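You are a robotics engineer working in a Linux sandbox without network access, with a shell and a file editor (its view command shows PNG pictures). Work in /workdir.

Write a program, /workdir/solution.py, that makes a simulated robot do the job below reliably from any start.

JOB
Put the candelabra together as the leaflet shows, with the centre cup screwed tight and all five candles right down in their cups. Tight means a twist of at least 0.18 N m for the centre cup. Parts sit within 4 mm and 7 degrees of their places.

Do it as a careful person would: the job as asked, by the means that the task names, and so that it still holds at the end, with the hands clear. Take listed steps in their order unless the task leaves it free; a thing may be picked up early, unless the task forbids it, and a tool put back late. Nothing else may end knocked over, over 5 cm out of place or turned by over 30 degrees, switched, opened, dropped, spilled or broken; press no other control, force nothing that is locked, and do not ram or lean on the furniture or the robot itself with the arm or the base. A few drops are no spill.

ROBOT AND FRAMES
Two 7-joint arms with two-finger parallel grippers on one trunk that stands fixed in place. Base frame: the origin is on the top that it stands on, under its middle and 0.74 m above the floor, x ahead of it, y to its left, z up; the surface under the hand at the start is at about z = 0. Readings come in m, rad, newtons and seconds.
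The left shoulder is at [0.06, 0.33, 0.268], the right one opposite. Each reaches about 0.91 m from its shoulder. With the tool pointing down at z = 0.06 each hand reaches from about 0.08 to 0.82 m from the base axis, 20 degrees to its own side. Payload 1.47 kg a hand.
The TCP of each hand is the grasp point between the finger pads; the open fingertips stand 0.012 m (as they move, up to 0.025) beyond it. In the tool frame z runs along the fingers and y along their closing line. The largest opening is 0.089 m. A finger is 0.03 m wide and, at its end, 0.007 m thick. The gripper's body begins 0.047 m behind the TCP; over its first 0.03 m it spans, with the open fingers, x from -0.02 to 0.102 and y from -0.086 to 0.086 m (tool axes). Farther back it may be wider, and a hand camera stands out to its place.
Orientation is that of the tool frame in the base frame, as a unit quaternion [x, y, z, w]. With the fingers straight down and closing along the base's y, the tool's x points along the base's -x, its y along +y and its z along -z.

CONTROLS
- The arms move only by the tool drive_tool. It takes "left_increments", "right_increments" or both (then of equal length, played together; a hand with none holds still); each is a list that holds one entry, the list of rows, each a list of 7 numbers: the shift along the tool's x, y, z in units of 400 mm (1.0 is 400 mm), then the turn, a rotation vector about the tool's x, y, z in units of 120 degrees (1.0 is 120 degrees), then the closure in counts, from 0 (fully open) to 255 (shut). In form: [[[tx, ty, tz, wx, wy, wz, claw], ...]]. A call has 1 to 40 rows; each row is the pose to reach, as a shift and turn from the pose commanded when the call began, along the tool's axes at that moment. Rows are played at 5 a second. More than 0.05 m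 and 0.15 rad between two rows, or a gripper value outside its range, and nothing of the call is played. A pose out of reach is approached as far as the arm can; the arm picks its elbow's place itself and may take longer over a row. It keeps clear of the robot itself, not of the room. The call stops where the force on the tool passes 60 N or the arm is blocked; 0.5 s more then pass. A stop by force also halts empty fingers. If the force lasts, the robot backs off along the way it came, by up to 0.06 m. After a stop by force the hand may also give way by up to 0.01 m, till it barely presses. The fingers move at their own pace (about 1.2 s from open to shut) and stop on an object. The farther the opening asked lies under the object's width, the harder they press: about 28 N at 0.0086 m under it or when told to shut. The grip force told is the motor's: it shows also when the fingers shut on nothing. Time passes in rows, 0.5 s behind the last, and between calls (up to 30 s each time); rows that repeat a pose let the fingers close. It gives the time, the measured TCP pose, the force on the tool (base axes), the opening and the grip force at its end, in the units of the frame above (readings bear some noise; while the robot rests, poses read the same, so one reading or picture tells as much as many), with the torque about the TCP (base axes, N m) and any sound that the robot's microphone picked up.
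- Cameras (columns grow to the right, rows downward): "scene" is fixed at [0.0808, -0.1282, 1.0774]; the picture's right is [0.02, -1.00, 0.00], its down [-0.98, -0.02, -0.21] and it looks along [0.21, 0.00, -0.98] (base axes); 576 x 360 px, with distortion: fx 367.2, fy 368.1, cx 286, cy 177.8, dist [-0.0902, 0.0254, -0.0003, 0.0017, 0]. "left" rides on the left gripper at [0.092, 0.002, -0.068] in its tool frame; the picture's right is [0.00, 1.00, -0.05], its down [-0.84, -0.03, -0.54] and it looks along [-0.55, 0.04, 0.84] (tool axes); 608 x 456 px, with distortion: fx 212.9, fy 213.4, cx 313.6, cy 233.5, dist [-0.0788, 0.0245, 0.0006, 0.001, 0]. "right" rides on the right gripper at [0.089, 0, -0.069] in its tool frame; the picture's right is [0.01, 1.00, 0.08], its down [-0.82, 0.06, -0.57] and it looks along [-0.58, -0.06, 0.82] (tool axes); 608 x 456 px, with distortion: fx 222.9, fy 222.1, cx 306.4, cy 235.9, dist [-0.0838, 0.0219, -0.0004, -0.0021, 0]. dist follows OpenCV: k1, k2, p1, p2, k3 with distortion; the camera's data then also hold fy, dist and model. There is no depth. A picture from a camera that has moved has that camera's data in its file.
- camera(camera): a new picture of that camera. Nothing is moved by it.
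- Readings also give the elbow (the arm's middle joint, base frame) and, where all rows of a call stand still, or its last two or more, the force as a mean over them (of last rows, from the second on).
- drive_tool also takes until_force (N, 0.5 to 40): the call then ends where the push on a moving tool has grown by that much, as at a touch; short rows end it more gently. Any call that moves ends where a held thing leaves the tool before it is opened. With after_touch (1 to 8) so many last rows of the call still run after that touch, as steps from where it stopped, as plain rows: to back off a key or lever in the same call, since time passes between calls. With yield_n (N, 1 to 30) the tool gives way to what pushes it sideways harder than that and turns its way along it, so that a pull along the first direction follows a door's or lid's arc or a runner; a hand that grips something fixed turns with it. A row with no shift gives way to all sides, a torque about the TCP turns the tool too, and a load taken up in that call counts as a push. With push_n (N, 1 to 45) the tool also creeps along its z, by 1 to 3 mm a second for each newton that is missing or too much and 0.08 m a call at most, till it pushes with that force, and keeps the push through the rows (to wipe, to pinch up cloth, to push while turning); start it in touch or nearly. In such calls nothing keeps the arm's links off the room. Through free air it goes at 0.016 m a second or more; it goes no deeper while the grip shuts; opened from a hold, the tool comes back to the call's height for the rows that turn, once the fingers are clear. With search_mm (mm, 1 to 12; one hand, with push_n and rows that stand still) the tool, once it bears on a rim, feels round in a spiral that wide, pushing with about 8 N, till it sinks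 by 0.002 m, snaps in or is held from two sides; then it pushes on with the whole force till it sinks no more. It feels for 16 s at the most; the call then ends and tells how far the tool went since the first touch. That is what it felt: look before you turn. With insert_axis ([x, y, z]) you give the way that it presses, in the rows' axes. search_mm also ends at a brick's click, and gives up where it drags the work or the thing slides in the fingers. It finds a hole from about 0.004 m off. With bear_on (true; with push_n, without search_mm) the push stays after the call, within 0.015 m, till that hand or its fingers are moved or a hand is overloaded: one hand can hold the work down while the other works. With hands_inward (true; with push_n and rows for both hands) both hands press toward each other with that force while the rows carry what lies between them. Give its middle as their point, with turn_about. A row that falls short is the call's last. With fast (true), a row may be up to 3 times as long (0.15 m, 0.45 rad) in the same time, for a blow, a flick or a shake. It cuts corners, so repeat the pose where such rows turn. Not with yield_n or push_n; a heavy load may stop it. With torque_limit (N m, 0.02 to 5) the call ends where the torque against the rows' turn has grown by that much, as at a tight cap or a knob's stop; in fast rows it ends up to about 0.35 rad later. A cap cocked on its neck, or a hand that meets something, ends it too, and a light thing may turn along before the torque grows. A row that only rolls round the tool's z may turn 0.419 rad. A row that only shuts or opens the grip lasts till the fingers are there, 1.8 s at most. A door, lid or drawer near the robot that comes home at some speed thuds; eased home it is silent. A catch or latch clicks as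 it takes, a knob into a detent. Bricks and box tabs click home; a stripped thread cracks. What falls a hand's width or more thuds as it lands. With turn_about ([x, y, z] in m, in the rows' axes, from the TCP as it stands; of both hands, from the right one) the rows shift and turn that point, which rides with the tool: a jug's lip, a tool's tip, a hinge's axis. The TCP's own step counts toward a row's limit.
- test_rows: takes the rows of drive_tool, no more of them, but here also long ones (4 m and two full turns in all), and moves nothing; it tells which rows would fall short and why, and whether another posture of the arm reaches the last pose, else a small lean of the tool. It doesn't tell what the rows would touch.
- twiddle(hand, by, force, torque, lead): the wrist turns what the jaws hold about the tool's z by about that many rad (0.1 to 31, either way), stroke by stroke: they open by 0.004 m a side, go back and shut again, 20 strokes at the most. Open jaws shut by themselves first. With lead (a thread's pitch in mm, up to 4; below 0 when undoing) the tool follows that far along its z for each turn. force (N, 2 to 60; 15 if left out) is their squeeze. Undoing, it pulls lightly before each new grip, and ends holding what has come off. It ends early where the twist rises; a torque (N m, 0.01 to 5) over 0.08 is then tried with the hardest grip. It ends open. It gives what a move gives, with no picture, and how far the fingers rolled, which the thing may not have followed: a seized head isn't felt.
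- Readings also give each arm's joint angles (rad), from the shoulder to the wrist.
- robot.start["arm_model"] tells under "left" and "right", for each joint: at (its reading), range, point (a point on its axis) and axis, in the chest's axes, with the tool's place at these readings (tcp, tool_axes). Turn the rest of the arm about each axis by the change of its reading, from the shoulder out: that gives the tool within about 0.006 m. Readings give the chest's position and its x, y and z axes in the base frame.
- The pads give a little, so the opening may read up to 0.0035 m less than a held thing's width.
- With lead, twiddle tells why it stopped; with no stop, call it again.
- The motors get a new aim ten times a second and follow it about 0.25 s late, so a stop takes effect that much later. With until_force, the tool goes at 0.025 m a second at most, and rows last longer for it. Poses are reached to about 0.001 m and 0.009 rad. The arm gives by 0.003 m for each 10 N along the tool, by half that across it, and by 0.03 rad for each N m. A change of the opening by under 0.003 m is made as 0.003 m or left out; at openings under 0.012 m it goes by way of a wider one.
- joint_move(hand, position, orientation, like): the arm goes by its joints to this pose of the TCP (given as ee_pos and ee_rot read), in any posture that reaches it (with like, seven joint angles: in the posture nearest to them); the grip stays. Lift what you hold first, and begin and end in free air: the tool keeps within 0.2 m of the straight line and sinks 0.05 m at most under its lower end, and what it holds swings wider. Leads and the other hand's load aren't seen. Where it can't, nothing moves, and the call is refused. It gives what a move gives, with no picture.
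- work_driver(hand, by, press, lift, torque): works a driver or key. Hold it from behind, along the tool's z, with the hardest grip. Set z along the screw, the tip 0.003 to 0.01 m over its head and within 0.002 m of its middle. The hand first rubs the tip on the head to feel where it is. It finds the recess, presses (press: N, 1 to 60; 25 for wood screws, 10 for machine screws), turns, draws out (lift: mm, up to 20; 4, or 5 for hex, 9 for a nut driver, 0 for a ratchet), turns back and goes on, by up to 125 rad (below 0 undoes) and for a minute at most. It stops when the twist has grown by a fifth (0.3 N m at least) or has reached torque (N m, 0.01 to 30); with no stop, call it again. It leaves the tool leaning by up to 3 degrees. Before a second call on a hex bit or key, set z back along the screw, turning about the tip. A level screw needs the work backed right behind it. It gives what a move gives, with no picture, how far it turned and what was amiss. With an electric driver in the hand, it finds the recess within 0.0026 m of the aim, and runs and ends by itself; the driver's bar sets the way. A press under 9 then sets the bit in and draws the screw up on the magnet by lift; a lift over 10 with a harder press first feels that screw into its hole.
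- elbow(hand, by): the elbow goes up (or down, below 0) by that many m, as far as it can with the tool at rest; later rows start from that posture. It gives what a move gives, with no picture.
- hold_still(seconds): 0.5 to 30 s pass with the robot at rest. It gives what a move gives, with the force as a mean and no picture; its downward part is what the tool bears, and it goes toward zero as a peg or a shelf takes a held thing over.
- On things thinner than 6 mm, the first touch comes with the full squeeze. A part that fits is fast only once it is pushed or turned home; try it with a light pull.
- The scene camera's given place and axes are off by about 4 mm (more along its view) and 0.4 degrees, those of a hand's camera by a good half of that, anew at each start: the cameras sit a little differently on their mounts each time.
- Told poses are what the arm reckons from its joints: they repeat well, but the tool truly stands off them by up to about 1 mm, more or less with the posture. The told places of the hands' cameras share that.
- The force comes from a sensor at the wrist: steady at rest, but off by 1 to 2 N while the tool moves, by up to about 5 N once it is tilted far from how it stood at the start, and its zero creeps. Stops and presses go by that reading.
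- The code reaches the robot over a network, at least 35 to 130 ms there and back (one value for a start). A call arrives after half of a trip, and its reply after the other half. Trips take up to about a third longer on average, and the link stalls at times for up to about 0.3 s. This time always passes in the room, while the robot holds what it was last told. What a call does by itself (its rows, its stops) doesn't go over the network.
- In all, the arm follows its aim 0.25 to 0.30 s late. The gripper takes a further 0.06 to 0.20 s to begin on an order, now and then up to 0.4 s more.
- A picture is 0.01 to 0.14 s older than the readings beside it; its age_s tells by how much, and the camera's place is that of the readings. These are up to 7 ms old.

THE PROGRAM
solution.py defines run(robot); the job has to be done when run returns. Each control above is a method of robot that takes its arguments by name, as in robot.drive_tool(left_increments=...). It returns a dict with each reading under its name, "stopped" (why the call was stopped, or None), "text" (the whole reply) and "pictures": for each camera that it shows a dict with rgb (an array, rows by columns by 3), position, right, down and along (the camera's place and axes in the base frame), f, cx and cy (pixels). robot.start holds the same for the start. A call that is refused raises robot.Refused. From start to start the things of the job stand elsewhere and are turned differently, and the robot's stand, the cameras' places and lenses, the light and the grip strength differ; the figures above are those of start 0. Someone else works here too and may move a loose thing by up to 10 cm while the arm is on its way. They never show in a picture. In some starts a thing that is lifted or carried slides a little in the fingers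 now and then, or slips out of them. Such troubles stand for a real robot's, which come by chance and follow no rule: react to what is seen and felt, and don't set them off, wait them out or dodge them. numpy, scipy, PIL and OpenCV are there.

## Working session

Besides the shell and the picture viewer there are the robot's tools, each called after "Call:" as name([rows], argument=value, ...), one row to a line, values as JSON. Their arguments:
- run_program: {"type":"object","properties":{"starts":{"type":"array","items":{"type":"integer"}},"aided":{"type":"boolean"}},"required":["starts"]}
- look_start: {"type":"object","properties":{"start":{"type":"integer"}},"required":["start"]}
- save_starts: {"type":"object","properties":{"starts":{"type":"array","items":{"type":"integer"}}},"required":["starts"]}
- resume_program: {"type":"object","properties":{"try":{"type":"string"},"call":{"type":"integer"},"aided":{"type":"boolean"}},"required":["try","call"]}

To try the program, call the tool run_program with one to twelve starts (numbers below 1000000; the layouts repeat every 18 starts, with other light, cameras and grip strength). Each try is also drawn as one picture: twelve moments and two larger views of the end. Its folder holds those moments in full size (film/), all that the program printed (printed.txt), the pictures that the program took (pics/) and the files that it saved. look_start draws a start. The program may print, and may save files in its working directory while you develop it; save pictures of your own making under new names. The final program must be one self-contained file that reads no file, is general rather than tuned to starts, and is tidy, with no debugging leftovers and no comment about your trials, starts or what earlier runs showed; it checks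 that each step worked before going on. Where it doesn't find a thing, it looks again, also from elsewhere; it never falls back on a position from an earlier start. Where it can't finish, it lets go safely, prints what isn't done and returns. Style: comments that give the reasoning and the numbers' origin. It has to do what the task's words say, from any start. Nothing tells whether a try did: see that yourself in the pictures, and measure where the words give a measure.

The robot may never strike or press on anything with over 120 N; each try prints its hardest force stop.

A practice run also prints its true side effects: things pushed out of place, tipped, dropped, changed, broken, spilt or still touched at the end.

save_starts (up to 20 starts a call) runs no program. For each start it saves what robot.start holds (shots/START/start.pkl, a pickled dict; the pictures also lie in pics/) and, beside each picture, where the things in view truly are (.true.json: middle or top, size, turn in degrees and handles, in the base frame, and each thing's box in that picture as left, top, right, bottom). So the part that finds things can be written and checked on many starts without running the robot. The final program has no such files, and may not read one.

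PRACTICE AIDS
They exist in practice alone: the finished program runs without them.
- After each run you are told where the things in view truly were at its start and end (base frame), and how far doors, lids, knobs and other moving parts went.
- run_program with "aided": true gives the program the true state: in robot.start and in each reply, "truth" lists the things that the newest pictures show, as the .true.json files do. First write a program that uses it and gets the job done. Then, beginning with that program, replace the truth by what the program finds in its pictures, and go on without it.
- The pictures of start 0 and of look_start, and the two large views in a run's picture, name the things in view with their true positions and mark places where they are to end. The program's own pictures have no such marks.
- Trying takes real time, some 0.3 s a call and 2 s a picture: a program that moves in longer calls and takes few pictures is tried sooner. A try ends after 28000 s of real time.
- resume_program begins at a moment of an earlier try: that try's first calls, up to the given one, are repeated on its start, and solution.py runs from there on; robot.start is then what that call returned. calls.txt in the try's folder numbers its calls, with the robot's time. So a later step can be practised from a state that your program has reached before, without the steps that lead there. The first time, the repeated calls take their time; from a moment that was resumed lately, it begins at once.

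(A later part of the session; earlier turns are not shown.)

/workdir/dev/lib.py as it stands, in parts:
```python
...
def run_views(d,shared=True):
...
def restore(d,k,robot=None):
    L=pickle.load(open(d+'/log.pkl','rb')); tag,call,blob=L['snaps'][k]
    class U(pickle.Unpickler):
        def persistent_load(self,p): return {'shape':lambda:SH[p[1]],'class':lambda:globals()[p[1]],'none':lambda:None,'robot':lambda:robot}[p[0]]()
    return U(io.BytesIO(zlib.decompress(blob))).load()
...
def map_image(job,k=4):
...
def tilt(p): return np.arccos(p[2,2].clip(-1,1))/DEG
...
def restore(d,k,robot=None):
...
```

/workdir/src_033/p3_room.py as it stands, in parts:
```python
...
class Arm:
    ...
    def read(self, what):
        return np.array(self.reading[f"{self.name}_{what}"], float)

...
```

```bash
cd /workdir && cat src/p6_handle.py
```

```text
# ---------------------------------------------------------------------------
# Handling the parts
# ---------------------------------------------------------------------------

PLAY = 0.02  # the jaws open that much wider than the part
HOVER = 0.06  # the hand takes a last look from that far off
BARRED = 9.0  # the cost of what can't be done
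STOPOVER = 0.6  # the cost of setting a part down on its way, where a hand can take it afresh
# Let go like this, a pan falls the right way up, and a branch, which tips at 151 degrees, onto its side.
ON_EDGE = {PAN: turn(X, 77 * DEG), LONG: turn(X, 140 * DEG), SHORT: turn(X, 140 * DEG)}
# Lifted by a socket, a branch would pry the jaws open. Raised no more than this, its far end stays on the table.
DRAGGED = shift(0.012 * Z)


class Grasp:
    """A hold across a round stretch of a part, with the tool at a slant to that stretch's axis, the frame's z."""

    def __init__(self, slant, sides, frame, width, floor, bite=6 * MM):
        tool, ahead = turn(Y, slant) @ DOWN, -1 if slant > 0 else 1
        corner = carry(tool, np.array([ahead * 0.015, 0, fingertip(width)]))  # the lowest one of the pads
        # The nearer the slant is to 45 degrees, the more that corner alone touches the part, so it goes on the axis.
        past = np.clip(-bite / np.tan(1.99 * abs(slant) + 1e-6), -0.015, 0.015)
        self.tool, self.width = frame @ shift((ahead * past, 0, floor) - corner) @ tool, width
        self.slant = abs(slant)
        self.spins = turn(Z, np.arange(sides) * 2 * np.pi / sides)  # the part offers this hold from so many sides


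def grasps(shape, sides, *holds):
    """The holds at all slants at which the hand's body and camera stay clear of the part."""
    slants = np.array([0, 12, -12, 22, -22, 32, -32, 41, -41, 52, 62, -62, 90, -90]) * DEG
    return [grasp for grasp in (Grasp(slant, sides, *hold) for hold in holds for slant in slants)
            if box_gap(carry(inv(grasp.tool), shape.cloud), hand_boxes(grasp.width)[6:]).min() > 3 * MM]


# Each hold gives its frame, its width, and the height in that frame down to which the fingers reach: just clear of the
# table, of a collar or bow, or of the candles next door.
GRASPS = {LONG: grasps(LONG, 2, (UPRIGHT, 0.032, 0.003), (INVERTED, 0.032, -0.016)),
          SHORT: grasps(SHORT, 2, (UPRIGHT, 0.032, 0.003), (INVERTED, 0.032, -0.016)),
          BEAD: grasps(BEAD, 16, (UPRIGHT, 0.037, 0.003)),
          PAN: grasps(PAN, 16, (UPRIGHT, 0.055, 0.002), (INVERTED, 0.055, -0.009, 2 * MM)),  # its rim is only 6 mm high
          CUP: grasps(CUP, 16, (UPRIGHT, 0.0285, 0.028), (INVERTED, 0.034, -0.028)),
          CANDLE: grasps(CANDLE, 16, (UPRIGHT, 0.021, 0.058), (INVERTED, 0.021, -0.04))}


def socket_grasps(shape, rolls):
    arm, floor = {LONG: (0.115, 0.022), SHORT: (0.085, 0.029)}[shape]
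    return grasps(shape, 1, *((shift(x * X) @ turn(Z, roll * DEG), 0.028, floor) for x, roll in lattice((-arm, arm), rolls)))


# With the jaws closing along a branch, a fallen one can be rolled back up.
BY_SOCKET = {shape: socket_grasps(shape, (-90, 90)) for shape in BRANCHES}
BRACES = [grasp for grasp in socket_grasps(LONG, range(0, 360, 30)) if 20 * DEG < grasp.slant < 70 * DEG]
COLLAR = Grasp(0, 16, UPRIGHT, 0.034, 0.0155)  # where the pads have most leverage on the centre cup
POKES = [Grasp(slant * DEG, 12, UPRIGHT, 0, 0.003) for slant in (0, 20, -20, 40, -30)]  # shut fingers, to push with

# The start and the goal are poses of the part, turned about its axis to suit the hand.
# It is either fitted to its seat, or carried or dragged to a spot on the table.
Move = collections.namedtuple("Move", "cost arm grasp start goal kind", defaults=[None] * 5)


class Seat:
    """Where a part belongs on another, and how far above that place it comes free."""

    def __init__(self, part, base, offset, depth):
        self.part, self.base, self.offset, self.depth = part, base, offset, depth

    @property
    def pose(self):
        return self.base.pose @ self.offset

    @property
    def aligned(self):
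        """Its pose, turned about the upright as the part now is."""
        return self.pose @ turn(Z, heading((inv(self.pose) @ self.part.pose)[:3, 0]))

    @property
    def grips(self):
        """Whether the part is a candle stuck in its socket: pulling at it would lift the whole stand."""
        return self.part.shape is CANDLE and norm(place(self.part.pose) - place(self.pose)) < self.depth - 5 * MM


class Handler(Lookout):
    """Chooses hand and grasp, picks parts up and sets them down."""

    def __init__(self, robot):
        super().__init__(robot)
        self.mishaps = 0  # in the present step

    def tools(self, grasp, poses):
        """Tool poses that hold a part at these poses, raised if the fingers would graze the table."""
        tools = poses @ grasp.tool
        lowest = carry(tools, lattice((-0.016, 0.016), (-grasp.width / 2, grasp.width / 2), [fingertip(grasp.width)]))
        return shift((self.table.level + 0.002 - lowest[..., 2].min(-1)).clip(0, None)[..., None] * Z) @ tools

    def beside(self, seat):
        """The obstacles for a hand at a seat: all but the post or socket itself."""
        points = self.obstacles([seat.part])
        return points[norm((points - place(seat.pose))[:, :2]) > 0.021]

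    def efforts(self, arm, grasp, poses, points):
        """For each pose of a part: the least cost of holding it there, and that pose turned about its axis to suit."""
        spun_poses = poses[:, None] @ grasp.spins
        tools = self.tools(grasp, spun_poses.reshape(-1, 4, 4))
        # The jaws come from above, and close as level as the part's sides allow.
        cost = BARRED * ((abs(tools[:, 2, 1]) > np.pi / len(grasp.spins)) | (tools[:, 2, 2] > -0.4))
        for way in (0 * Z, -HOVER * tools[:, :3, 2], 2 * HOVER * Z):
            left = cost < TOO_RISKY
            if left.any():
                risk = self.judge(arm, grasp.width + PLAY, points, alone=True)
                cost[left] = np.maximum(cost[left], risk((shift(way) @ tools)[left]))
        cost += np.where(cost < TOO_RISKY, cost ** 3, BARRED)  # a near miss is worse than a stopover
        # Of equally safe grasps, take a plain one near the hand, at an easy distance from the shoulder.
        cost += 0.35 * min(grasp.slant, 0.6) + 0.1 * arm.miss(tools) + abs(tools[:, 2, 1])
        cost += 0.3 * abs(norm((place(tools) - arm.shoulder)[:, :2]) - 0.4)
        cost += sum(0.4 * pinch(apart(tool, tools), 0.06) for tool in arm.tried)  # so that another gets its turn
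        cost = cost.reshape(len(poses), -1)
        return cost.min(1), spun_poses[np.arange(len(poses)), cost.argmin(1)]

    def least_efforts(self, thing, poses, onward=lambda arm, grasp: 0):
        """For each pose of a thing, the least cost of taking it there and going on with that hand and grasp."""
        points, least = self.obstacles([thing]), np.full(len(poses), BARRED)
        for arm, grasp in itertools.product(self.arms, GRASPS[thing.shape]):
            if onward(arm, grasp) < BARRED:
                least = np.minimum(least, self.efforts(arm, grasp, poses, points)[0] + onward(arm, grasp))
        return least

    def takings(self, thing, choice=GRASPS):
        """The ways to take a thing from where it is, the cheapest first."""
        points, moves = self.obstacles([thing]), []
        for arm, grasp in itertools.product(self.arms, choice[thing.shape]):
            (cost,), (start,) = self.efforts(arm, grasp, thing.pose[None], points)
            moves.append(Move(cost, arm, grasp, start))
        return sorted(moves, key=lambda move: move.cost)

    def access(self, thing):
        return self.takings(thing)[0].cost

    def fitting(self, seat, arm, grasp):
        """The cost of putting a part on its seat with that hand and grasp, and its pose there."""
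        # The cup has to be spun about the tool's axis. For the rest, a slight slant adds to the arms' reach;
        # but a slanted arm gives way sideways as it presses, so the second step, 22 degrees, costs more than a stopover.
        if grasp.slant > 25 * DEG * (seat.part.shape is not CUP):
            return BARRED, None
        (cost,), (pose,) = self.efforts(arm, grasp, seat.pose[None], self.beside(seat))
        return cost + 7 * grasp.slant ** 2, pose

    def reach(self, seat):
        return min(self.fitting(seat, arm, grasp)[0] for arm in self.arms for grasp in GRASPS[seat.part.shape])

    def room(self, thing, poses):
        """How far a thing would be from all else at these poses, seen from above."""
        outlines = carry(poses, thing.shape.cloud[::7])[..., :2]
        return cKDTree(self.obstacles([thing])[:, :2]).query(outlines, distance_upper_bound=0.1)[0].min(1)

    def spots(self, thing, rest):
        """Poses at which a part could be set down: away from the branches, close by, and best where both hands reach."""
        shape = thing.shape
        yaws = np.arange(0, 360, 45) if rest is not UPRIGHT else np.arange(0, 180, 22.5 if shape in BRANCHES else 180)
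        points = lattice(np.arange(0.1, 0.7, 0.04), span(0.68, 0.04), [0])
        points = points[(self.table.inset(points) > 0.12) & (norm((points - self.foot.middle)[:, :2]) > 0.19)]
        poses = shift(points)[:, None] @ rested(shape, turn(Z, yaws * DEG) @ rest @ shift(-shape.middle), self.table.level)
        poses, points = poses.reshape(-1, 4, 4), points.repeat(len(yaws), 0)
        room = self.room(thing, poses) - 0.025 * (rest is not UPRIGHT)  # what lies needs more, to roll or topple
        cost = norm(points - 0.3 * X) + 0.3 * norm((points - thing.middle)[:, :2]) - 2 * room.clip(0, 0.06) + (room < 0.025)
        return poses[np.argsort(cost)[:np.clip((room > 0.025).sum(), 1, 16 * len(yaws))]]

    def plan(self, seat, aside):
        """The next move of a part toward its seat, if there is any; with aside, one that leaves it on the table.

        The goals come in stages: 0 is the seat, 1 upright on the table, 2 on its side there, 3 upside down.
        """
        part, shape, points = seat.part, seat.part.shape, self.obstacles([seat.part])
        if self.reach(seat) >= BARRED:
            raise NoWay(f"neither hand reaches the place of the {shape.name}")

        @cache
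        def goals(stage):
            """Their poses on the table, and the cost that remains after each."""
            poses = self.spots(part, (UPRIGHT, ON_EDGE.get(shape, LYING), INVERTED)[stage - 1])
            if stage == 2 and shape in BRANCHES:  # from there it is dragged upright
                return poses, STOPOVER
            return poses, self.least_efforts(part, poses, lambda arm, grasp: delivery(stage - 1, arm, grasp)[0]) + STOPOVER

        @cache
        def delivery(stage, arm, grasp):
            """The cost to the end and the best goal, once the part is held that way."""
            if stage == 0:
                return self.fitting(seat, arm, grasp)
            poses, remains = goals(stage)
            costs, poses = self.efforts(arm, grasp, poses, points)
            return (costs + remains).min(), poses[(costs + remains).argmin()]

        best = Move(BARRED)
        for stage, move in itertools.product(range(aside, 4 if part.pose[2, 2] < -0.5 else 3), self.takings(part)):
            if move.cost + stage * (STOPOVER + 0.4) < best.cost:  # a stopover's two further grasps cost 0.4 at least
                onward, goal = delivery(stage, move.arm, move.grasp)
                if move.cost + onward < best.cost:
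                    best = move._replace(cost=move.cost + onward, goal=goal, kind="carry" if stage else "fit")
        # A standing branch is dragged only if further looks have shown no more room round its hub.
        if not best.arm and shape in BRANCHES and (self.mishaps > 1 or not upright(part)):
            return self.plan_drag(part)
        return best

    def plan_drag(self, branch):
        """A move that stands a branch up by a socket and draws it to where its hub can be had."""
        shape, points, steps = branch.shape, self.obstacles([branch]), lattice(span(0.06, 0.03), span(0.06, 0.03), [0])
        goals = rested(shape, shift(branch.middle + steps) @ turn(Z, heading(branch.pose[:3, 0])), self.table.level)
        remains = self.least_efforts(branch, goals).clip(None, 2) + 5 * norm(steps) + 3 * pinch(self.room(branch, goals), 0.015)
        # It tips over at about 40 degrees, so from 25 it rocks down onto its feet.
        roll = np.arcsin(branch.pose[2, 1].clip(-1, 1)).clip(-25 * DEG, 25 * DEG)
        goals, best = rested(shape, goals @ turn(X, roll), self.table.level), Move(BARRED)
        for move in self.takings(branch, BY_SOCKET):
            if move.cost + remains.min() < best.cost:
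                costs = self.efforts(move.arm, move.grasp, goals, points)[0] + remains
                way = straight(branch.pose, goals[costs.argmin()], ROW_SHIFT)
                cost = costs.min() + self.efforts(move.arm, move.grasp, DRAGGED @ way, points)[0].max(initial=move.cost)
                if cost < best.cost:
                    best = move._replace(cost=cost, goal=way[-1], kind="drag")
        return best

    def take(self, thing, move):
        """Shut the fingers on a thing, after a last look at it."""
        arm, grasp, shape, thing.pose = move.arm, move.grasp, thing.shape, move.start
        arm.tried.append(self.tools(grasp, move.start))
        arm.open_to(grasp.width + PLAY)
        for _ in range(3):
            self.travel(arm, self.tools(grasp, thing.pose) @ shift(-HOVER * Z))
            before, swing = thing.pose, 0 if round_from_above(thing) else 0.01 / shape.radius
            if track([thing], [arm.look()], self.things, 0.015, swing) < SEEN[shape]:
                thing.pose = before
                raise Trouble(f"the {shape.name} is not where it was")
            if norm(carry(before, shape.cloud) - thing.cloud).max() < 6 * MM:
                break
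        tool = self.tools(grasp, thing.pose)
        if arm.feel(tool, 5) and arm.miss(tool) < 0.015:  # a fingertip on a neighbour's rim may get past with less play
            arm.move(arm.aim @ shift(-4 * MM * Z))
            arm.open_to(grasp.width + PLAY / 3)
            arm.feel(tool, 5, step=1.5 * MM)
        if arm.miss(tool) > 3 * MM:
            raise Trouble(f"the {arm.name} hand met something on its way to the {shape.name}")
        arm.open_to(0)
        # The pads give, so the opening may read up to 3.5 mm under the part's width.
        if not -5 * MM < arm.opening - grasp.width < 3 * MM:
            raise Trouble(f"the {shape.name} is not between the fingers as it should be")
        arm.held, arm.grasp, arm.grip, arm.width = thing, grasp, inv(arm.pose) @ thing.pose, arm.opening
        arm.grip[1, 3] -= carry(arm.grip @ grasp.tool, 0.02 * Z)[1]  # the jaws centre it

    def pick(self, thing, move):
        """Take a thing and lift it. If a branch of the stand overhangs it, draw it out from under that."""
        arm = move.arm
        self.take(thing, move)
        risk, low = self.judge(arm, arm.opening, self.obstacles([thing])), shift(0.035 * Z) @ arm.aim

        def cost(step):
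            way = np.r_[np.linspace(0, step, 4), np.linspace(step, step + 0.1 * Z, 6)]
            return risk(shift(way) @ low).max() + 6 * norm(step)

        step = min(np.vstack([0 * X, *spun([0.04 * X, 0.08 * X], Z, 12)]), key=cost)
        corners = [low, shift(step) @ low] if step.any() else []
        arm.move(*corners, shift(step + HOVER * Z) @ arm.aim)
        arm.tried.append(self.tools(move.grasp, move.goal))

    def drag(self, branch, move):
        arm = move.arm
        self.take(branch, move)
        tool, arm.held = move.goal @ inv(arm.grip), None  # after a mishap it is to be let go, not carried off
        arm.move(DRAGGED @ arm.aim)
        arm.feel(DRAGGED @ tool, 12)
        arm.feel(inv(DRAGGED) @ arm.aim, 3, step=1.5 * MM)
        self.let_go(arm)
        branch.pose = move.goal

    def nudge(self, part):
        """Shift a part that no grasp gets at by 40 mm toward more room: from behind, or a pan by its hole."""
        ways, options = spun(X, Z, 12)[:, 0], []
        goals = shift(0.04 * ways) @ part.pose
        remains = self.least_efforts(part, goals).clip(None, 3) + 3 * pinch(self.room(part, goals), 0.08)
        along, across = ((part.cloud - part.middle) @ axes.T for axes in (ways, np.cross(Z, ways)))
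        behind = (along * (abs(across) < 0.015)).min(0)[:, None] - 0.03  # leaves the fingers some 12 mm off it
        starts = [(behind * ways, self.obstacles())] + [(0 * ways, self.obstacles([part]))] * (part.shape is PAN)
        for arm, poke, (offsets, points) in itertools.product(self.arms, POKES, starts):
            costs, spots = self.efforts(arm, poke, shift(np.r_[part.middle[:2], part.cloud[:, 2].min()] + offsets), points)
            tools, risk = self.tools(poke, spots), self.judge(arm, 0, self.obstacles([part]), alone=True)
            risks = np.max([risk(shift(0.052 * ways) @ tools @ shift(back * Z)) for back in (0, -HOVER)], 0)
            options += zip(costs + risks + BARRED * (risks > 1) + remains, itertools.repeat(arm), tools, ways)
        cost, arm, tool, way = min(options, key=lambda option: option[0])
        if cost > BARRED:
            raise NoWay(f"neither hand gets at the {part.shape.name}")
        arm.tried.append(tool)
        arm.open_to(0)
        self.travel(arm, tool @ shift(-HOVER * Z))
        arm.feel(tool, 4)
        if arm.miss(tool) < 0.01:
            arm.feel(shift(0.052 * way) @ arm.aim, 6)
            arm.move(shift(-4 * MM * way) @ arm.aim)
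        arm.feel(arm.aim @ shift(-HOVER * Z), 12)
        part.pose = shift(0.04 * way) @ part.pose

    def sight_held(self, arm, view):
        """Measure how the part sits between the pads, where it may have slid or swivelled. Tells whether it is seen."""
        tool, thing = view.tool, Thing(arm.held.shape, view.tool @ arm.grip)
        pads, swivel = tool @ shift(0.015 * Z), 3 * DEG * (thing.shape in BRANCHES)
        x, z, pitch, yaw = lattice(span(6 * MM, 1.5 * MM), np.arange(-3, 13, 1.5) * MM, span(8 * DEG, 4 * DEG),
                                   span(2 * swivel, 2 * DEG)).T
        motions = pads @ shift(np.c_[x, 0 * x, z]) @ turn(Y, pitch) @ turn(Z, yaw) @ inv(pads)
        slid = Thing(thing.shape, motions[agreement([thing], [view], motions, blur=1.5).argmax()] @ thing.pose)
        refine([thing], [view], [MM, MM, 0, DEG, 2 * DEG, swivel], frame=pads)
        refine([slid], [view], [MM, MM, MM, DEG, 2 * DEG, swivel], frame=pads)
        # One picture tells depth poorly, so a slide counts only if it fits clearly better.
        if agreement([slid], [view])[0] > agreement([thing], [view])[0] + 0.04:
            thing = slid
        if agreement([thing], [view])[0] < SEEN[thing.shape] / 2:
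            return False
        arm.grip = inv(tool) @ thing.pose
        return True

    def let_go(self, arm):
        arm.held = None
        arm.open_to(arm.opening + PLAY)
        arm.move(arm.aim @ shift(-0.07 * Z))

    def set_down(self, arm, goal):
        thing = arm.held
        self.travel(arm, shift(0.04 * Z) @ goal @ inv(arm.grip))
        self.sight_held(arm, arm.look())
        tool = goal @ inv(arm.grip)
        arm.move(shift(0.02 * Z) @ tool)
        arm.feel(shift(-3 * MM * Z) @ tool, 3, step=1.5 * MM)
        self.let_go(arm)
        thing.pose = goal

    def put_away(self, arm):
        """Set the held part down on any free spot; if there is no way to one, gently on what is below it."""
        thing = arm.held
        for rest in (UPRIGHT, LYING):
            costs, goals = self.efforts(arm, arm.grasp, self.spots(thing, rest), self.obstacles([thing]))
            for index in np.argsort(costs)[:min(4, (costs < BARRED).sum())]:
                with contextlib.suppress(NoWay):
                    self.set_down(arm, goals[index])
                    return
        arm.feel(rested(thing.shape, thing.pose, self.table.level - 3 * MM) @ inv(arm.grip), 3)
        self.let_go(arm)

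    def free_hands(self):
        """Back the hands out of whatever they are at, and set down what they hold."""
        for arm in self.arms:
            low = place(arm.pose)[2] < 0.28
            if low and not arm.held and arm.claw == 255:
                arm.open_to(arm.opening + PLAY)
            if low:
                arm.feel(shift(HOVER * Z) @ arm.aim if arm.held else arm.aim @ shift(-HOVER * Z), 12)
            if arm.held:
                self.put_away(arm)
```

```bash
cd /workdir && cat src/p7_job.py
```

```text
# ---------------------------------------------------------------------------
# The job
# ---------------------------------------------------------------------------

SEATED = 2.5 * MM  # a part no higher than this is down; the job allows 4 mm
THREAD = 5.3 * MM  # the centre cup drops onto its stud till this much is left to screw
# Twists in N m. The job asks for 0.18, and the wrist reads to about 0.03.
TIGHT, TIGHTEST = 0.21, 0.26


class Job(Handler):
    def __init__(self, robot):
        super().__init__(robot)
        self.seats, self.tight = [], False

    def lay_out(self):
        """The seats in the leaflet's order. Candles go from low to high; of like parts, those by the foot go first."""
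        nearest = sorted(self.things, key=lambda thing: norm(thing.middle - self.foot.middle))
        (long,), (short,), pans, (bead,), candles, (cup,) = ([t for t in nearest if t.shape is shape] for shape in KIT)
        stack = ((long, 0.095, 0), (bead, 0.111, 0), (short, 0.133, np.pi / 2), (cup, 0.149, 0))
        seats = [Seat(part, self.foot, shift(z * Z) @ turn(Z, yaw), STUD_TOP - z) for part, z, yaw in stack]
        sockets = [(long, -0.115), (long, 0.115), (short, -0.085), (short, 0.085)]
        for parts, z in ((pans, 0.0178), (candles, 0.022)):
            seats += [Seat(part, base, shift([x, 0, z]), 0.042 - z) for part, (base, x) in zip(parts, sockets)]
        return seats + [Seat(candles[4], cup, shift(0.026 * Z), 0.02)]

    def rehearse(self):
        """For each seat, once all the earlier ones are filled: the cost of getting its part, of reaching it, and its pose."""
        before, results = [seat.part.pose for seat in self.seats], []
        for seat in self.seats:
            results.append((self.access(seat.part), self.reach(seat), seat.pose))
            seat.part.pose = seat.pose
        for seat, pose in zip(self.seats, before):
            seat.part.pose = pose
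        return results

    def prepare(self):
        """Find everything, choose the way of the long branch, stand up what lies and move what it would overhang."""
        self.take_stock()
        self.seats, options = self.lay_out(), []
        for _ in range(2):
            self.foot.pose = self.foot.pose @ turn(Z, np.pi / 2)
            results = self.rehearse()
            # A part that would be hemmed in can be moved beforehand, which caps its cost.
            options.append((sum(min(access, 1) + reach for access, reach, _ in results), results, self.foot.pose))
        _, results, self.foot.pose = min(options, key=lambda option: option[0])
        for seat, (access, _, pose) in zip(self.seats, results):
            if not upright(seat.part) or access > self.access(seat.part) + 0.4:
                self.persist(self.set_aside, Seat(seat.part, self.foot, inv(self.foot.pose) @ pose, seat.depth))

    def persist(self, step, seat):
        """Repeat a step till it reports success, and look things over after each mishap."""
        self.mishaps, trouble = 0, None
        for arm in self.arms:
            arm.tried = []
        for _ in range(20):
            try:
                if trouble:
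                    self.recover(seat)
                trouble = None
                if step(seat):
                    return
            except Trouble as mishap:
                self.mishaps, trouble = self.mishaps + 1, mishap
        raise Hopeless(str(trouble or f"no progress with the {seat.part.shape.name}"))

    def recover(self, seat):
        """Empty the hands, and see where the stand and the part are now."""
        part = seat.part
        self.free_hands()
        self.regain_stand()
        if part in self.built:
            return
        last = part.pose
        if norm((part.middle - place(seat.pose))[:2]) < 0.04 and self.gauge(seat, self.circle_seat(seat)) is not None:
            return
        part.pose = rested(part.shape, last, self.table.level)
        part.pose = self.find_again(part)

    def relocate(self, part, move):
        if move.kind == "carry":
            self.pick(part, move)
            self.set_down(move.arm, move.goal)
        elif move.kind == "drag":
            self.drag(part, move)
        elif self.mishaps > 1 and not (part.shape is CANDLE and upright(part)):
            self.nudge(part)
        else:  # further looks may show more room round it
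            raise NoWay(f"neither hand gets at the {part.shape.name}")
        if move.kind != "carry" or not upright(part):  # it may trail behind, roll or topple
            part.pose = self.find_again(part)

    def set_aside(self, seat):
        self.relocate(seat.part, self.plan(seat, aside=True))
        return upright(seat.part)

    def advance(self, seat):
        """Bring a part one move nearer to its seat. Tells whether it sits there."""
        part = seat.part
        if part in self.built:
            return True
        move = self.plan(seat, aside=False)
        arm = move.arm
        if seat.grips and arm:
            self.take(part, move)
            home = seat.aligned @ inv(arm.grip)
            arm.move(shift(place(part.pose) - place(seat.pose)) @ home)  # if it is cocked, this sets it straight
            down = self.lower(arm, seat, home)
        elif move.kind == "fit":
            self.pick(part, move)
            down = self.insert(arm, seat, inv(seat.pose) @ move.goal)
        else:
            self.relocate(part, move)
            return False
        if part.shape is CUP:
            self.run_down(arm)
        self.let_go(arm)
        if down:
            self.gauge(seat, [arm.look()])
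        if part not in self.built:
            raise Trouble(f"the {part.shape.name} does not sit in its place")
        return True

    def circle_seat(self, seat):
        return self.circle(carry(seat.pose, seat.part.shape.high[2] * Z), [0.2] * 3)

    def gauge(self, seat, views):
        """How far above its seat a part is seen, or None if it isn't there. If it is down, it counts as built in."""
        part = seat.part
        if not self.sight_stand(views):
            raise Trouble("the stand is not where it was")
        guess = Thing(part.shape, seat.aligned)
        others = [thing for thing in self.things if thing is not part]
        # One picture can't tell a candle's lean from its height. A branch has play on the square post.
        sway = span(6 * DEG * (part.shape is CANDLE and len(views) > 1), 1.5 * DEG)
        trials = lattice(np.arange(-3 * MM, seat.depth + 4 * MM, MM), sway, sway,
                         span(6 * DEG * (part.shape in BRANCHES), 0.75 * DEG))
        motions = shift(trials[:, :1] * Z) @ about(carry(seat.pose, 0.01 * Z), turn(trials[:, 1:]))
        guess.pose = motions[agreement([guess], views, motions, others, blur=0.8).argmax()] @ guess.pose
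        lean = DEG * (part.shape is CANDLE)  # a candle has that much play in its socket
        refine([guess], views, [0.1 * MM, 0.1 * MM, MM, lean, lean, 0], others, frame=seat.pose @ shift(0.01 * Z), reaches=(3, 2, 1.5))
        self.built = [thing for thing in self.built if thing is not part]
        if agreement([guess], views, others=others)[0] < 0.25:
            return None
        part.pose, rise = guess.pose, (place(guess.pose) - place(seat.pose))[2]
        if rise < SEATED:
            part.pose = shift(place(seat.pose) - place(part.pose)) @ part.pose
            self.built.append(part)
        return rise

    def sight_seat(self, arm, seat, above):
        """With the part in the hand, measure both it and its seat in the same pictures, so that their errors cancel."""
        part, views = arm.held, []
        for side in (-0.03, 0.03):  # from straight above, the part would hide its seat
            with contextlib.suppress(NoWay):
                self.travel(arm, above @ shift(side * Y))
                views.append(arm.look())
        if not views:
            raise NoWay(f"no way to the place of the {part.shape.name}")
        if not self.sight_held(arm, views[-1]):
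            raise Trouble(f"the {part.shape.name} hangs askew in the {arm.name} hand")
        for view in views:
            view.load = Thing(part.shape, view.tool @ arm.grip)
        self.things.remove(part)
        there = self.sight_stand(views)
        self.things.append(part)
        if not there:
            raise Trouble("the stand is not where it was")
        copies, mouth = [copy.copy(thing) for thing in self.built], carry(seat.pose, seat.depth * Z)
        refine(copies, [view.near(mouth, 0.025) for view in views], [MM, MM, MM, 0, 0, 0], reaches=(3, 2, 1.5))
        return shift(place(copies[0].pose) - place(self.built[0].pose)) @ seat.pose

    def insert(self, arm, seat, spin):
        """Put the held part on its seat. Tells whether it got down; only a candle is left where it sticks."""
        for swivel in (0, 5 * DEG, -5 * DEG):  # the post may face a little otherwise than it seemed
            above = shift((seat.depth + 0.045) * Z) @ seat.pose @ spin @ arm.grasp.tool
            target = self.sight_seat(arm, seat, above) @ spin @ turn(Z, swivel)
            home = target @ inv(arm.grip)
            self.travel(arm, shift((seat.depth + 0.02) * Z) @ home)
            down = self.lower(arm, seat, shift(THREAD * (seat.part.shape is CUP) * Z) @ home)
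            if down or seat.grips:
                return down
            arm.move(shift((place(above) - place(arm.pose))[2] * Z) @ arm.pose)
        raise Trouble(f"the {seat.part.shape.name} does not go on")

    def lower(self, arm, seat, home):
        """Lower the held part onto its seat, feeling round wherever it rests on a rim. Tells whether it got down."""
        def rise():
            return (place(arm.pose) - place(home))[2]

        # From about 13 N on a branch's end the stand would tip. Wringing gets a tight candle in with less.
        pushes, wring = ((8, 8, 10, 10, 12, 12, 14, 16), 24 * DEG) if seat.part.shape is CANDLE else ((5, 7, 9, 11, 13), 0)
        arm.feel(shift(-4 * MM * Z) @ home, 3, step=1.5 * MM)
        for push in pushes:
            before = rise()
            if before < SEATED and not seat.grips:
                break
            arm.press(push, 4.8 if wring else 3, wring)
            stalled = rise() > before - 1.5 * MM
            if stalled and rise() < SEATED:
                break
            if stalled and not seat.grips:
                arm.press(min(push, 8), 0.4, search_mm=3)
        down = rise() < SEATED
        if wring:
            arm.press(1, 1.6)  # takes the strain off the arm
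        return down

    def run_down(self, arm):
        """Spin the cup down its thread with a light grip."""
        arm.held = None
        arm.open_to(arm.width + 0.01)
        arm.move(plumb(arm, place(self.foot.pose) * (1, 1, 0) + place(arm.pose) * Z))
        # The stud is an M8, of 1.25 mm pitch, and takes a good four turns.
        for _ in range(4):
            if arm.note(self.robot.twiddle(hand=arm.name, by=4 * np.pi, force=15, lead=1.25, torque=0.08)):
                return
        raise Trouble("the centre cup turns without end")

    def brace(self, arm):
        """Take hold of the stand by an outer socket, with the other hand at its middle."""
        branch = self.seats[0].part
        tools = branch.pose @ np.array([grasp.tool for grasp in BRACES])
        arm.open_to(BRACES[0].width + PLAY)
        risk = self.judge(arm, arm.opening, self.obstacles([branch]))
        risks = np.maximum(risk(tools), risk(tools @ shift(-HOVER * Z)))
        # Of equally safe holds, take one with the wrist far from the other hand's, and not one that has failed.
        costs = risks - norm(place(tools @ shift(-0.2 * Z)) - carry(self.other(arm).pose, -0.2 * Z))
        for _ in range(6):
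            index = (costs + sum(0.4 * pinch(apart(tool, tools), 0.15) for tool in arm.tried) + BARRED * (risks > 0.7)).argmin()
            arm.tried.append(tools[index])
            with contextlib.suppress(NoWay):
                self.travel(arm, tools[index] @ shift(-HOVER * Z), yielding=True)
                if arm.feel(tools[index], 5):
                    raise Trouble(f"the {arm.name} hand met something on its way to the {branch.shape.name}")
                return arm.open_to(0)
        raise NoWay("no hand can hold the stand")

    def tighten(self, seat):
        """Twist the cup and read the torque at the wrist. The other hand holds the stand, which would turn on the cloth."""
        (_, pose), arm = min(((self.fitting(seat, arm, COLLAR), arm) for arm in self.arms), key=lambda option: option[0][0])
        tool = pose @ COLLAR.tool
        arm.tried.append(tool)
        arm.open_to(COLLAR.width + 0.012)
        self.travel(arm, shift(HOVER * Z) @ tool)
        if arm.feel(tool, 5):
            raise Trouble("the hand met something beside the centre cup")
        self.brace(self.other(arm))
        arm.move(tool @ turn(Z, -18 * DEG))  # the room was checked for the middle of the stroke
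        idle, twists = arm.read("moment")[2], [0, 0]
        arm.open_to(0)
        for _ in range(12):
            arm.move(arm.aim @ turn(Z, 3 * DEG))  # adds some 0.02 N m
            twists.append(arm.read("moment")[2] - idle)
            self.tight |= bool(np.mean(twists[-3:]) > TIGHT)
            if np.mean(twists[-3:]) > TIGHTEST:
                break
        self.let_go(arm)
        self.let_go(self.other(arm))
        if not self.sight_stand([arm.look()]):
            self.regain_stand()
        if not self.tight:
            raise Trouble("the centre cup does not get tight")
        return True

    def inspect(self):
        """Look the candles over once more; the rest is locked by them and by the cup. What seems amiss gets a closer look."""
        views = self.circle(carry(self.foot.pose, 0.2 * Z), [0.25] * 3)
        for seat in self.seats:
            if seat.part.shape is CANDLE:
                self.gauge(seat, views)
            if seat.part not in self.built:
                self.gauge(seat, self.circle_seat(seat))

    def work(self):
        self.prepare()
        for _ in range(3):
            for seat in self.seats:
                self.persist(self.advance, seat)
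                if seat.part.shape is CUP and not self.tight:
                    self.persist(self.tighten, seat)
            self.inspect()
            if not self.undone():
                return

    def undone(self):
        loose = [f"a {seat.part.shape.name} is not in its place" for seat in self.seats if seat.part not in self.built]
        return (loose if self.seats else ["nothing is put together"]) + ["the centre cup is not tight"] * (not self.tight)

    def withdraw(self):
        """Leave the hands empty and well clear of the work."""
        with contextlib.suppress(Trouble):
            self.free_hands()
        for arm in self.arms if self.built else ():
            with contextlib.suppress(Trouble):
                self.park(arm, np.array([(*thing.middle, thing.shape.radius) for thing in self.built]))


def run(robot):
    job = Job(robot)
    try:
        job.work()
    except (Trouble, Hopeless) as trouble:
        print("Stopped:", trouble)
    job.withdraw()
    print("Not done: " + "; ".join(job.undone()) if job.undone() else "The candelabra is put together.")
```

```bash
cd /workdir && cat dev/lib.py && cat dev/span.sh dev/troubles.sh dev/ctx.sh && dev/span.sh 043_start302 560 584 | cut -c1-260
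```

```text
import sys,glob,pickle,time,os
sys.path.insert(0,'/workdir/dev')
from util import load,sheet,grid
for f in sorted(glob.glob('/workdir/src/p*.py')): exec(compile(open(f).read(),f,'exec'))
np.set_printoptions(suppress=True,precision=2,linewidth=200)
BY={'long branch':LONG,'short branch':SHORT,'spacer bead':BEAD,'drip pan':PAN,'red candle':CANDLE,'centre cup':CUP,'candelabra foot':FOOT}
def view_of(f,mounts):
    p,d=load(f); c=d['cam']; s=d['state']; m=mounts.setdefault(c,Mount())
    if c=='scene': v=View(p,m)
    else:
        T=shift(s[c+'_ee_pos']); T[:3,:3]=Rotation.from_quat(s[c+'_ee_rot']).as_matrix()
        v=View(p,m,T,s[c+'_opening'])
    v.truth=d['reply'].get('truth'); v.cam=c; return v
def truth_things(tr):
    out=[]
    for t in tr:
        if t['name'] in BY:
            s=BY[t['name']]; out.append(Thing(s,shift([*t['centre'][:2],t['foot_top_z'][0]])@turn(Z,t['yaw']*DEG)))
    return out
def overlay(v,group,others=(),size=600,pad=1.25,dots=True,gain=1.0):
    pts,tg=v.outline(group,others)
    if len(pts)==0: return np.zeros((size,size,3),np.uint8)
    uv=v.project(pts); c=(uv.min(0)+uv.max(0))/2; k=size/(pad*np.ptp(uv,axis=0).max()+4)
    M=np.array([[k,0,size/2-k*c[0]],[0,k,size/2-k*c[1]]])
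    im=cv2.warpAffine(v.rgb,M,(size,size),flags=cv2.INTER_CUBIC)
    im=(255*(im/255.)**(0.75)).astype(np.uint8)
    if dots:
        for q in (uv-c)*k+size/2: cv2.circle(im,(int(q[0]*16),int(q[1]*16)),20,(0,255,255),-1,cv2.LINE_AA,4)
    return im
class FakeRobot:
    def __init__(s,start): s.start=start
    def camera(s,camera): return s.start
def start_of(i): return pickle.load(open(f'/workdir/shots/{i}/start.pkl','rb'))
SH={s.name:s for s in BY.values()}
def run_views(d,shared=True):
    L=pickle.load(open(d+'/log.pkl','rb')); fs=[f for f in sorted(glob.glob(d+'/pics/*.png'),key=lambda f:int(os.path.basename(f).split('_')[0])) if '/000_' not in f and 'scene' not in f]
    fs=fs[-len(L['views']):]
    assert len(fs)==len(L['views']),(len(fs),len(L['views']))
    M={'left':Mount(),'right':Mount()}; V=[]
    for k,(f,e) in enumerate(zip(fs,L['views'])):
        m=M[e['cam']]
        if not shared: m=Mount(); m.error=e['mount']
        v=View(dict(e['pic'],rgb=cv2.imread(f)[:,:,::-1]),m,e['tool'],e['opening']); v.truth=e['truth']; v.cam=e['cam']; v.entry=e; v.index=k; V.append(v)
    return V,M,L
RUNS=[f'/workdir/runs/013_start{i}' for i in range(18,27)]+[f'/workdir/runs/014_start{i}' for i in range(27,36)]
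def all_truth(V):
    out=[]
    for v in V:
        for t in v.truth or []:
            if not any(t['name']==o['name'] and norm(np.array(t['centre'])-o['centre'])<0.005 for o in out): out.append(t)
    return out
def true_level(tr): return [t['foot_top_z'][0] for t in tr if t['name']=='candelabra foot'][0]

import io,zlib
def restore(d,k,robot=None):
    L=pickle.load(open(d+'/log.pkl','rb')); tag,call,blob=L['snaps'][k]
    class U(pickle.Unpickler):
        def persistent_load(self,p): return {'shape':lambda:SH[p[1]],'class':lambda:globals()[p[1]],'none':lambda:None,'robot':lambda:robot}[p[0]]()
    return U(io.BytesIO(zlib.decompress(blob))).load()
def put(arm,pose,q=None):
    q=arm.solve(pose[None])[0][0] if q is None else q
    arm.reading=dict(arm.reading); arm.reading[arm.name+'_ee_pos']=place(pose); arm.reading[arm.name+'_ee_rot']=Rotation.from_matrix(pose[:3,:3]).as_quat(); arm.reading[arm.name+'_joint angles']=q; arm.aim=pose
    if arm.held: arm.held.pose=pose@arm.grip
def map_image(job,k=4):
    H=job.table.heights.reshape(len(job.table.xs),-1)
    ins=(job.table.inset(job.table.cells)>0).reshape(H.shape)
    im=cv2.applyColorMap((H/0.28*255).astype(np.uint8),cv2.COLORMAP_JET); im[~ins]//=3
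    im=cv2.resize(im[::-1,::-1],None,fx=k,fy=k,interpolation=0)
    px=lambda p:(int((job.table.ys[-1]-p[1])/0.01*k+k/2),int((job.table.xs[-1]-p[0])/0.01*k+k/2))
    for t in job.things:
        for p in t.cloud: cv2.circle(im,px(p),1,{'red':(0,0,255),'gold':(0,200,255),'silver':(200,200,200)}[t.shape.colour],-1)
    for a in job.arms:
        for b in a.balls(a.read('joint angles')[None])[0]: cv2.circle(im,px(b),int(b[3]*100*k),(255,255,255),1)
    return im
SL=[0, 12, -12, 22, -22, 32, -32, 41, -41, 52, 62, -62, 90, -90]
def tilt(p): return np.arccos(p[2,2].clip(-1,1))/DEG
def say(r,shape):
    i=(GRASPS[shape]+BY_SOCKET.get(shape,[])).index(r.grasp)
    return '%s hold %d slant %d cost %.2f from %s/%.0f to %s/%.0f %s'%(r.arm.name,i//14,SL[i%14],r.cost,place(r.start),tilt(r.start),place(r.goal) if r.goal is not None else '',tilt(r.goal) if r.goal is not None else 0,r.kind or '')
def snaps(d): return [(k,s[0]) for k,s in enumerate(pickle.load(open(d+'/log.pkl','rb'))['snaps'])]
_restore=restore
def restore(d,k,robot=None):
    job,x=_restore(d,k,robot)
    t=job.table
    if not hasattr(t,'shoulders'):
        t.shoulders=np.array([a.shoulder for a in job.arms]); t.bases=(t.shoulders+spun(.11*X,Z,8)).reshape(-1,3)
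        bare = ndimage.binary_opening((t.heights == 0).reshape(len(t.xs), -1), np.ones((4, 4)))
        t.edges=ConvexHull(np.vstack([t.cells[bare.ravel()], t.bases])[:, :2]).equations
    for a in job.arms:
        if not hasattr(a,'tried'): a.tried=[]
    return job,x

def slant(g): return round(np.arctan2(g.tool[2,0],-g.tool[2,2])/DEG)
def say(r,shape=None):
    return '%s slant %d cost %.2f from %s/%.0f to %s/%.0f %s'%(r.arm.name,slant(r.grasp),r.cost,place(r.start),tilt(r.start),place(r.goal) if r.goal is not None else '',tilt(r.goal) if r.goal is not None else 0,r.kind or '')
#!/bin/bash
# span.sh RUN FROMCALL TOCALL
sed -n "/^ *\[$2\]/,/^ *\[$3\]/p" /workdir/runs/$1/printed.txt | sed -e 's/ M \[[^]]*\]//' -e 's/ e \[[^]]*\]//' -e 's/STOP stopped in row/STOP/' -e 's/ t [0-9.]* / /' -e 's/  */ /g' | cut -c1-${W:-170}
#!/bin/bash
for d in "$@"; do echo "== $d: $(grep -E 'TROUBLE|Stopped|Not done|put together|Error' $d/printed.txt | sed -e 's/ \[snap.*//; s/ *TROUBLE //; s/the //g; s/: it found.*//; s/centre //; s/drip //; s/ branch//' | sort | uniq -c | sed 's/^ *//' | tr '\n' ';') | $(grep -E '^\* (plan.*(carry|drag)|nudge)' $d/printed.txt | awk '{print $2,$4,$(NF-1)}' | tr '\n' ',' | sed 's/plan //g')"; done
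#!/bin/bash
# ctx.sh RUN PATTERN BEFORE AFTER [max]
grep -E -m ${5:-1} -B$3 -A$4 "$2" /workdir/runs/$1/printed.txt | sed -e 's/ q \[[^]]*\]//' -e 's/ M \[[^]]*\]//' -e 's/ e \[[^]]*\]//' -e 's/STOP stopped in row/STOP/' -e 's/  */ /g' | cut -c1-${W:-150}
 [560] open_to<free_hands<recover l [ 220.2 -392.6 230.2] yaw 45.0 lean 31.8 F [-0.8 0.5 0. ] op 20.0 q [ 1.2 0.8 -0. 0.9 0.6 1.2 -1.3] 
 [561] feel<free_hands<recover l [ 242.1 -370.7 280.7] yaw 45.0 lean 31.8 F [-0.7 0.7 -0.1] op 20.0 q [ 1.2 0.8 -0. 0.9 0.6 1.3 -1.3] 
 [562] travel<park<make_room l [431.8 10.7 397.4] yaw 111.1 lean 16.7 F [0.8 0.7 0.8] op 20.0 q [ 0.6 -0. -0.1 1.6 0.3 1.4 -0.6] 
 [563] travel<park<make_room l [290.5 329.5 340. ] yaw 180.0 lean 0.3 F [0.5 0. 1.2] op 20.0 q [ 0. -0.8 -0. 2.4 0. 1.6 0. ] 
 [564] travel<look_at<<genexpr> r [ 377.9 -473.6 331.1] yaw -164.3 lean 0.4 F [0.3 0.1 0.3] op 40.5 q [-0.4 -0.4 -0. 2.2 -0. 1.4 -0.7] 
 [565] travel<look_at<<genexpr> r [ 430.7 -257. 319.5] yaw -179.9 lean 0.0 F [ 0.4 -0.3 0.1] op 40.5 q [ 0.2 -0.3 0. 2.1 0. 1.4 0.2] 
 [566] open_to<look_at<<genexpr> r [ 430.7 -257.3 319.4] yaw -179.9 lean 0.0 F [ 0.4 -0.4 0.1] op 88.8 q [ 0.2 -0.3 0. 2.1 0. 1.4 0.2] 
 [567] look 131 right
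 [568] travel<look_at<<genexpr> r [ 316.8 -225.2 319.2] yaw -30.1 lean 0.1 F [ 0.4 0.1 -0.1] op 88.8 q [ 0.4 -0.7 -0. 2.4 -0. 1.5 -2.2] 
 [569] look 132 right
* track foot 0.64 err [0.3 0.2 0.3] yaw -0.7 tilt 0.0/0 (0.3s)
 [570] travel<look_at<<genexpr> r [ 307.9 -396.2 301.6] yaw 179.9 lean 0.3 F [ 0.4 0.1 -0.3] op 88.8 q [-0.3 -0.8 0. 2.5 0. 1.4 -0.3] 
 [571] look 133 right
 [572] travel<look_at<<genexpr> r [ 264.1 -312.8 314.6] yaw 60.0 lean 20.0 F [ 0.4 0.1 -0.1] op 88.8 q [ 0.4 -0.7 0. 2.4 -0.2 1.8 2.4] 
 [573] look 134 right
 [574] travel<look_at<<genexpr> r [ 235.3 -383.6 314.1] yaw 29.8 lean 19.8 F [ 0.4 0. -0.1] op 88.8 q [-0. -0.8 -0. 2.4 -0.2 1.8 2.6] 
 [575] look 135 right
 [576] travel<look_at<<genexpr> r [ 235.7 -383.5 314.3] yaw 30.0 lean 20.1 F [ 0.4 0.3 -0.2] op 88.8 q [-0. -0.8 -0. 2.4 -0.2 1.8 2.6] 
 [577] look 136 right
* candidates candle [0.73, 0.33, 0.03, -0.1, -0.1] (3.4s)
 [578] travel<park<make_room r [ 304.9 -536.3 480.2] yaw 48.2 lean 0.1 F [ 0.2 0. -0.4] op 88.8 q [-0.7 -0.4 -0. 1.7 -0. 1.8 1.6] 
 [579] travel<look_at<<genexpr> l [431.6 31.4 320.8] yaw 116.9 lean 11.2 F [0.9 0.7 0.3] op 20.0 q [ 0.6 -0.1 0. 1.9 0.2 1.2 -0.6] 
 [580] travel<look_at<<genexpr> l [ 349.3 -236.1 210.8] yaw 76.0 lean 17.2 F [1.8 0.6 1.8] op 20.0 q [ 1. 0.4 0. 1.6 0.3 1. -0.9] STOP stopped (left hand): the force on t
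 TROUBLE the left arm did not get there: stopped (left hand): the force on the tool passed its limit at 131 N (the readings are from after the stop); the commanded pose i
* ==== recover candle after call 580 [snap 46]
 [581] feel<free_hands<recover l [ 355. -221. 265.1] yaw 76.0 lean 17.3 F [0.3 1. 0.2] op 20.0 q [ 1. 0.4 0. 1.5 0.3 1.1 -0.9] {'stops so far': '1, the hardest at 131 N'}
 [582] travel<park<make_room l [ 354.8 -221.1 419.3] yaw 76.0 lean 17.3 F [0.4 0.9 0.3] op 20.0 q [ 0.9 0.5 0.1 0.9 0.2 1.6 -0.8] {'stops so far': '1, the hardest at 131 
 [583] travel<park<make_room l [424.6 100.8 475.8] yaw 128.1 lean 8.9 F [0.6 0.7 0.6] op 20.0 q [ 0.5 -0.1 0. 1.5 0.1 1.7 -0.4] {'stops so far': '1, the hardest at 131 N'
 [584] travel<park<make_room l [289.7 330.4 419.3] yaw 180.0 lean 0.1 F [0.7 0.2 0.5] op 20.0 q [ 0. -0.8 -0. 2.1 0. 1.8 0. ] {'stops so far': '1, the hardest at 131 N'}
```

```bash
cd /workdir && cat > /tmp/a.py <<'E'
exec(open('dev/lib.py').read())
d='runs/043_start302'
job,seat=restore(d,46)
for t in job.things: print(t.shape.name, t.middle*1000, tilt(t.pose).round(), t in job.built, t is seat.part)
V,M,L=run_views(d)
for v in V:
    if v.entry['call'] in (575,577,576):
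        print(v.entry['call'],[(t['name'],np.round(np.array(t['centre'])*1000)) for t in v.truth])
vs=[v for v in V if 565<v.entry['call']<590]
ims=[v.rgb[:,:,::-1] for v in vs[:4]]
m=map_image(job,4)
top=np.vstack([np.hstack(ims[:2]),np.hstack(ims[2:4])])
cv2.imwrite('/tmp/a.png',top); cv2.imwrite('/tmp/b.png',m)
E
python3 /tmp/a.py; ls runs/043_start302/film | head -20
```

```text
foot [ 369.28 -256.83   71.34] 0.0 True False
candle [ 269.   -490.5    44.84] 0.0 False False
candle [ 207.5  -516.     44.84] 0.0 False False
candle [ 212.   -456.     44.84] 0.0 False False
candle [ 217.6  -395.26   40.86] 0.0 False True
long branch [ 369.28 -256.83  106.84] 0.0 True False
bead [ 369.28 -256.83  112.84] 0.0 True False
short branch [ 369.28 -256.83  144.84] 0.0 True False
centre cup [ 369.28 -256.83  162.84] 0.0 True False
drip pan [ 476.95 -216.43  108.64] 0.0 True False
drip pan [ 261.61 -297.24  108.64] 0.0 True False
drip pan [ 337.93 -177.83  146.64] 0.0 True False
drip pan [ 400.63 -335.84  146.64] 0.0 True False
candle [ 476.62 -216.52  157.84] 0.0 True False
575 [('long branch', array([ 370., -257.,  106.])), ('spacer bead', array([ 370., -257.,  112.])), ('short branch', array([ 369., -257.,  144.])), ('drip pan', array([ 262., -298.,  109.])), ('drip pan', array([ 338., -178.,  146.])), ('drip pan', array([ 478., -216.,  108.])), ('drip pan', array([ 401., -336.,  146.])), ('red candle', array([ 218., -395.,   44.])), ('red candle', array([ 213., -456.,   44.])), ('red candle', array([ 208., -516.,   44.])), ('red candle', array([ 477., -216.,  157.])), ('red candle', array([ 270., -490.,   44.])), ('centre cup', array([ 369., -257.,  162.])), ('candle holder block', array([ 243., -458.,    2.])), ('candelabra foot', array([ 369., -257.,   71.]))]
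577 [('long branch', array([ 370., -257.,  106.])), ('spacer bead', array([ 370., -257.,  112.])), ('short branch', array([ 369., -257.,  144.])), ('drip pan', array([ 262., -298.,  109.])), ('drip pan', array([ 338., -178.,  146.])), ('drip pan', array([ 478., -216.,  108.])), ('drip pan', array([ 401., -336.,  146.])), ('red candle', array([ 218., -395.,   44.])), ('red candle', array([ 213., -456.,   44.])), ('red candle', array([ 208., -516.,   44.])), ('red candle', array([ 477., -216.,  157.])), ('red candle', array([ 270., -490.,   44.])), ('centre cup', array([ 369., -257.,  162.])), ('candle holder block', array([ 243., -458.,    2.])), ('candelabra foot', array([ 369., -257.,   71.]))]
00_0s.png
01_52s.png
02_88s.png
03_151s.png
04_292s.png
05_420s.png
06_645s.png
07_844s.png
08_1061s.png
09_1307s.png
10_1529s.png
11_1855s.png
```

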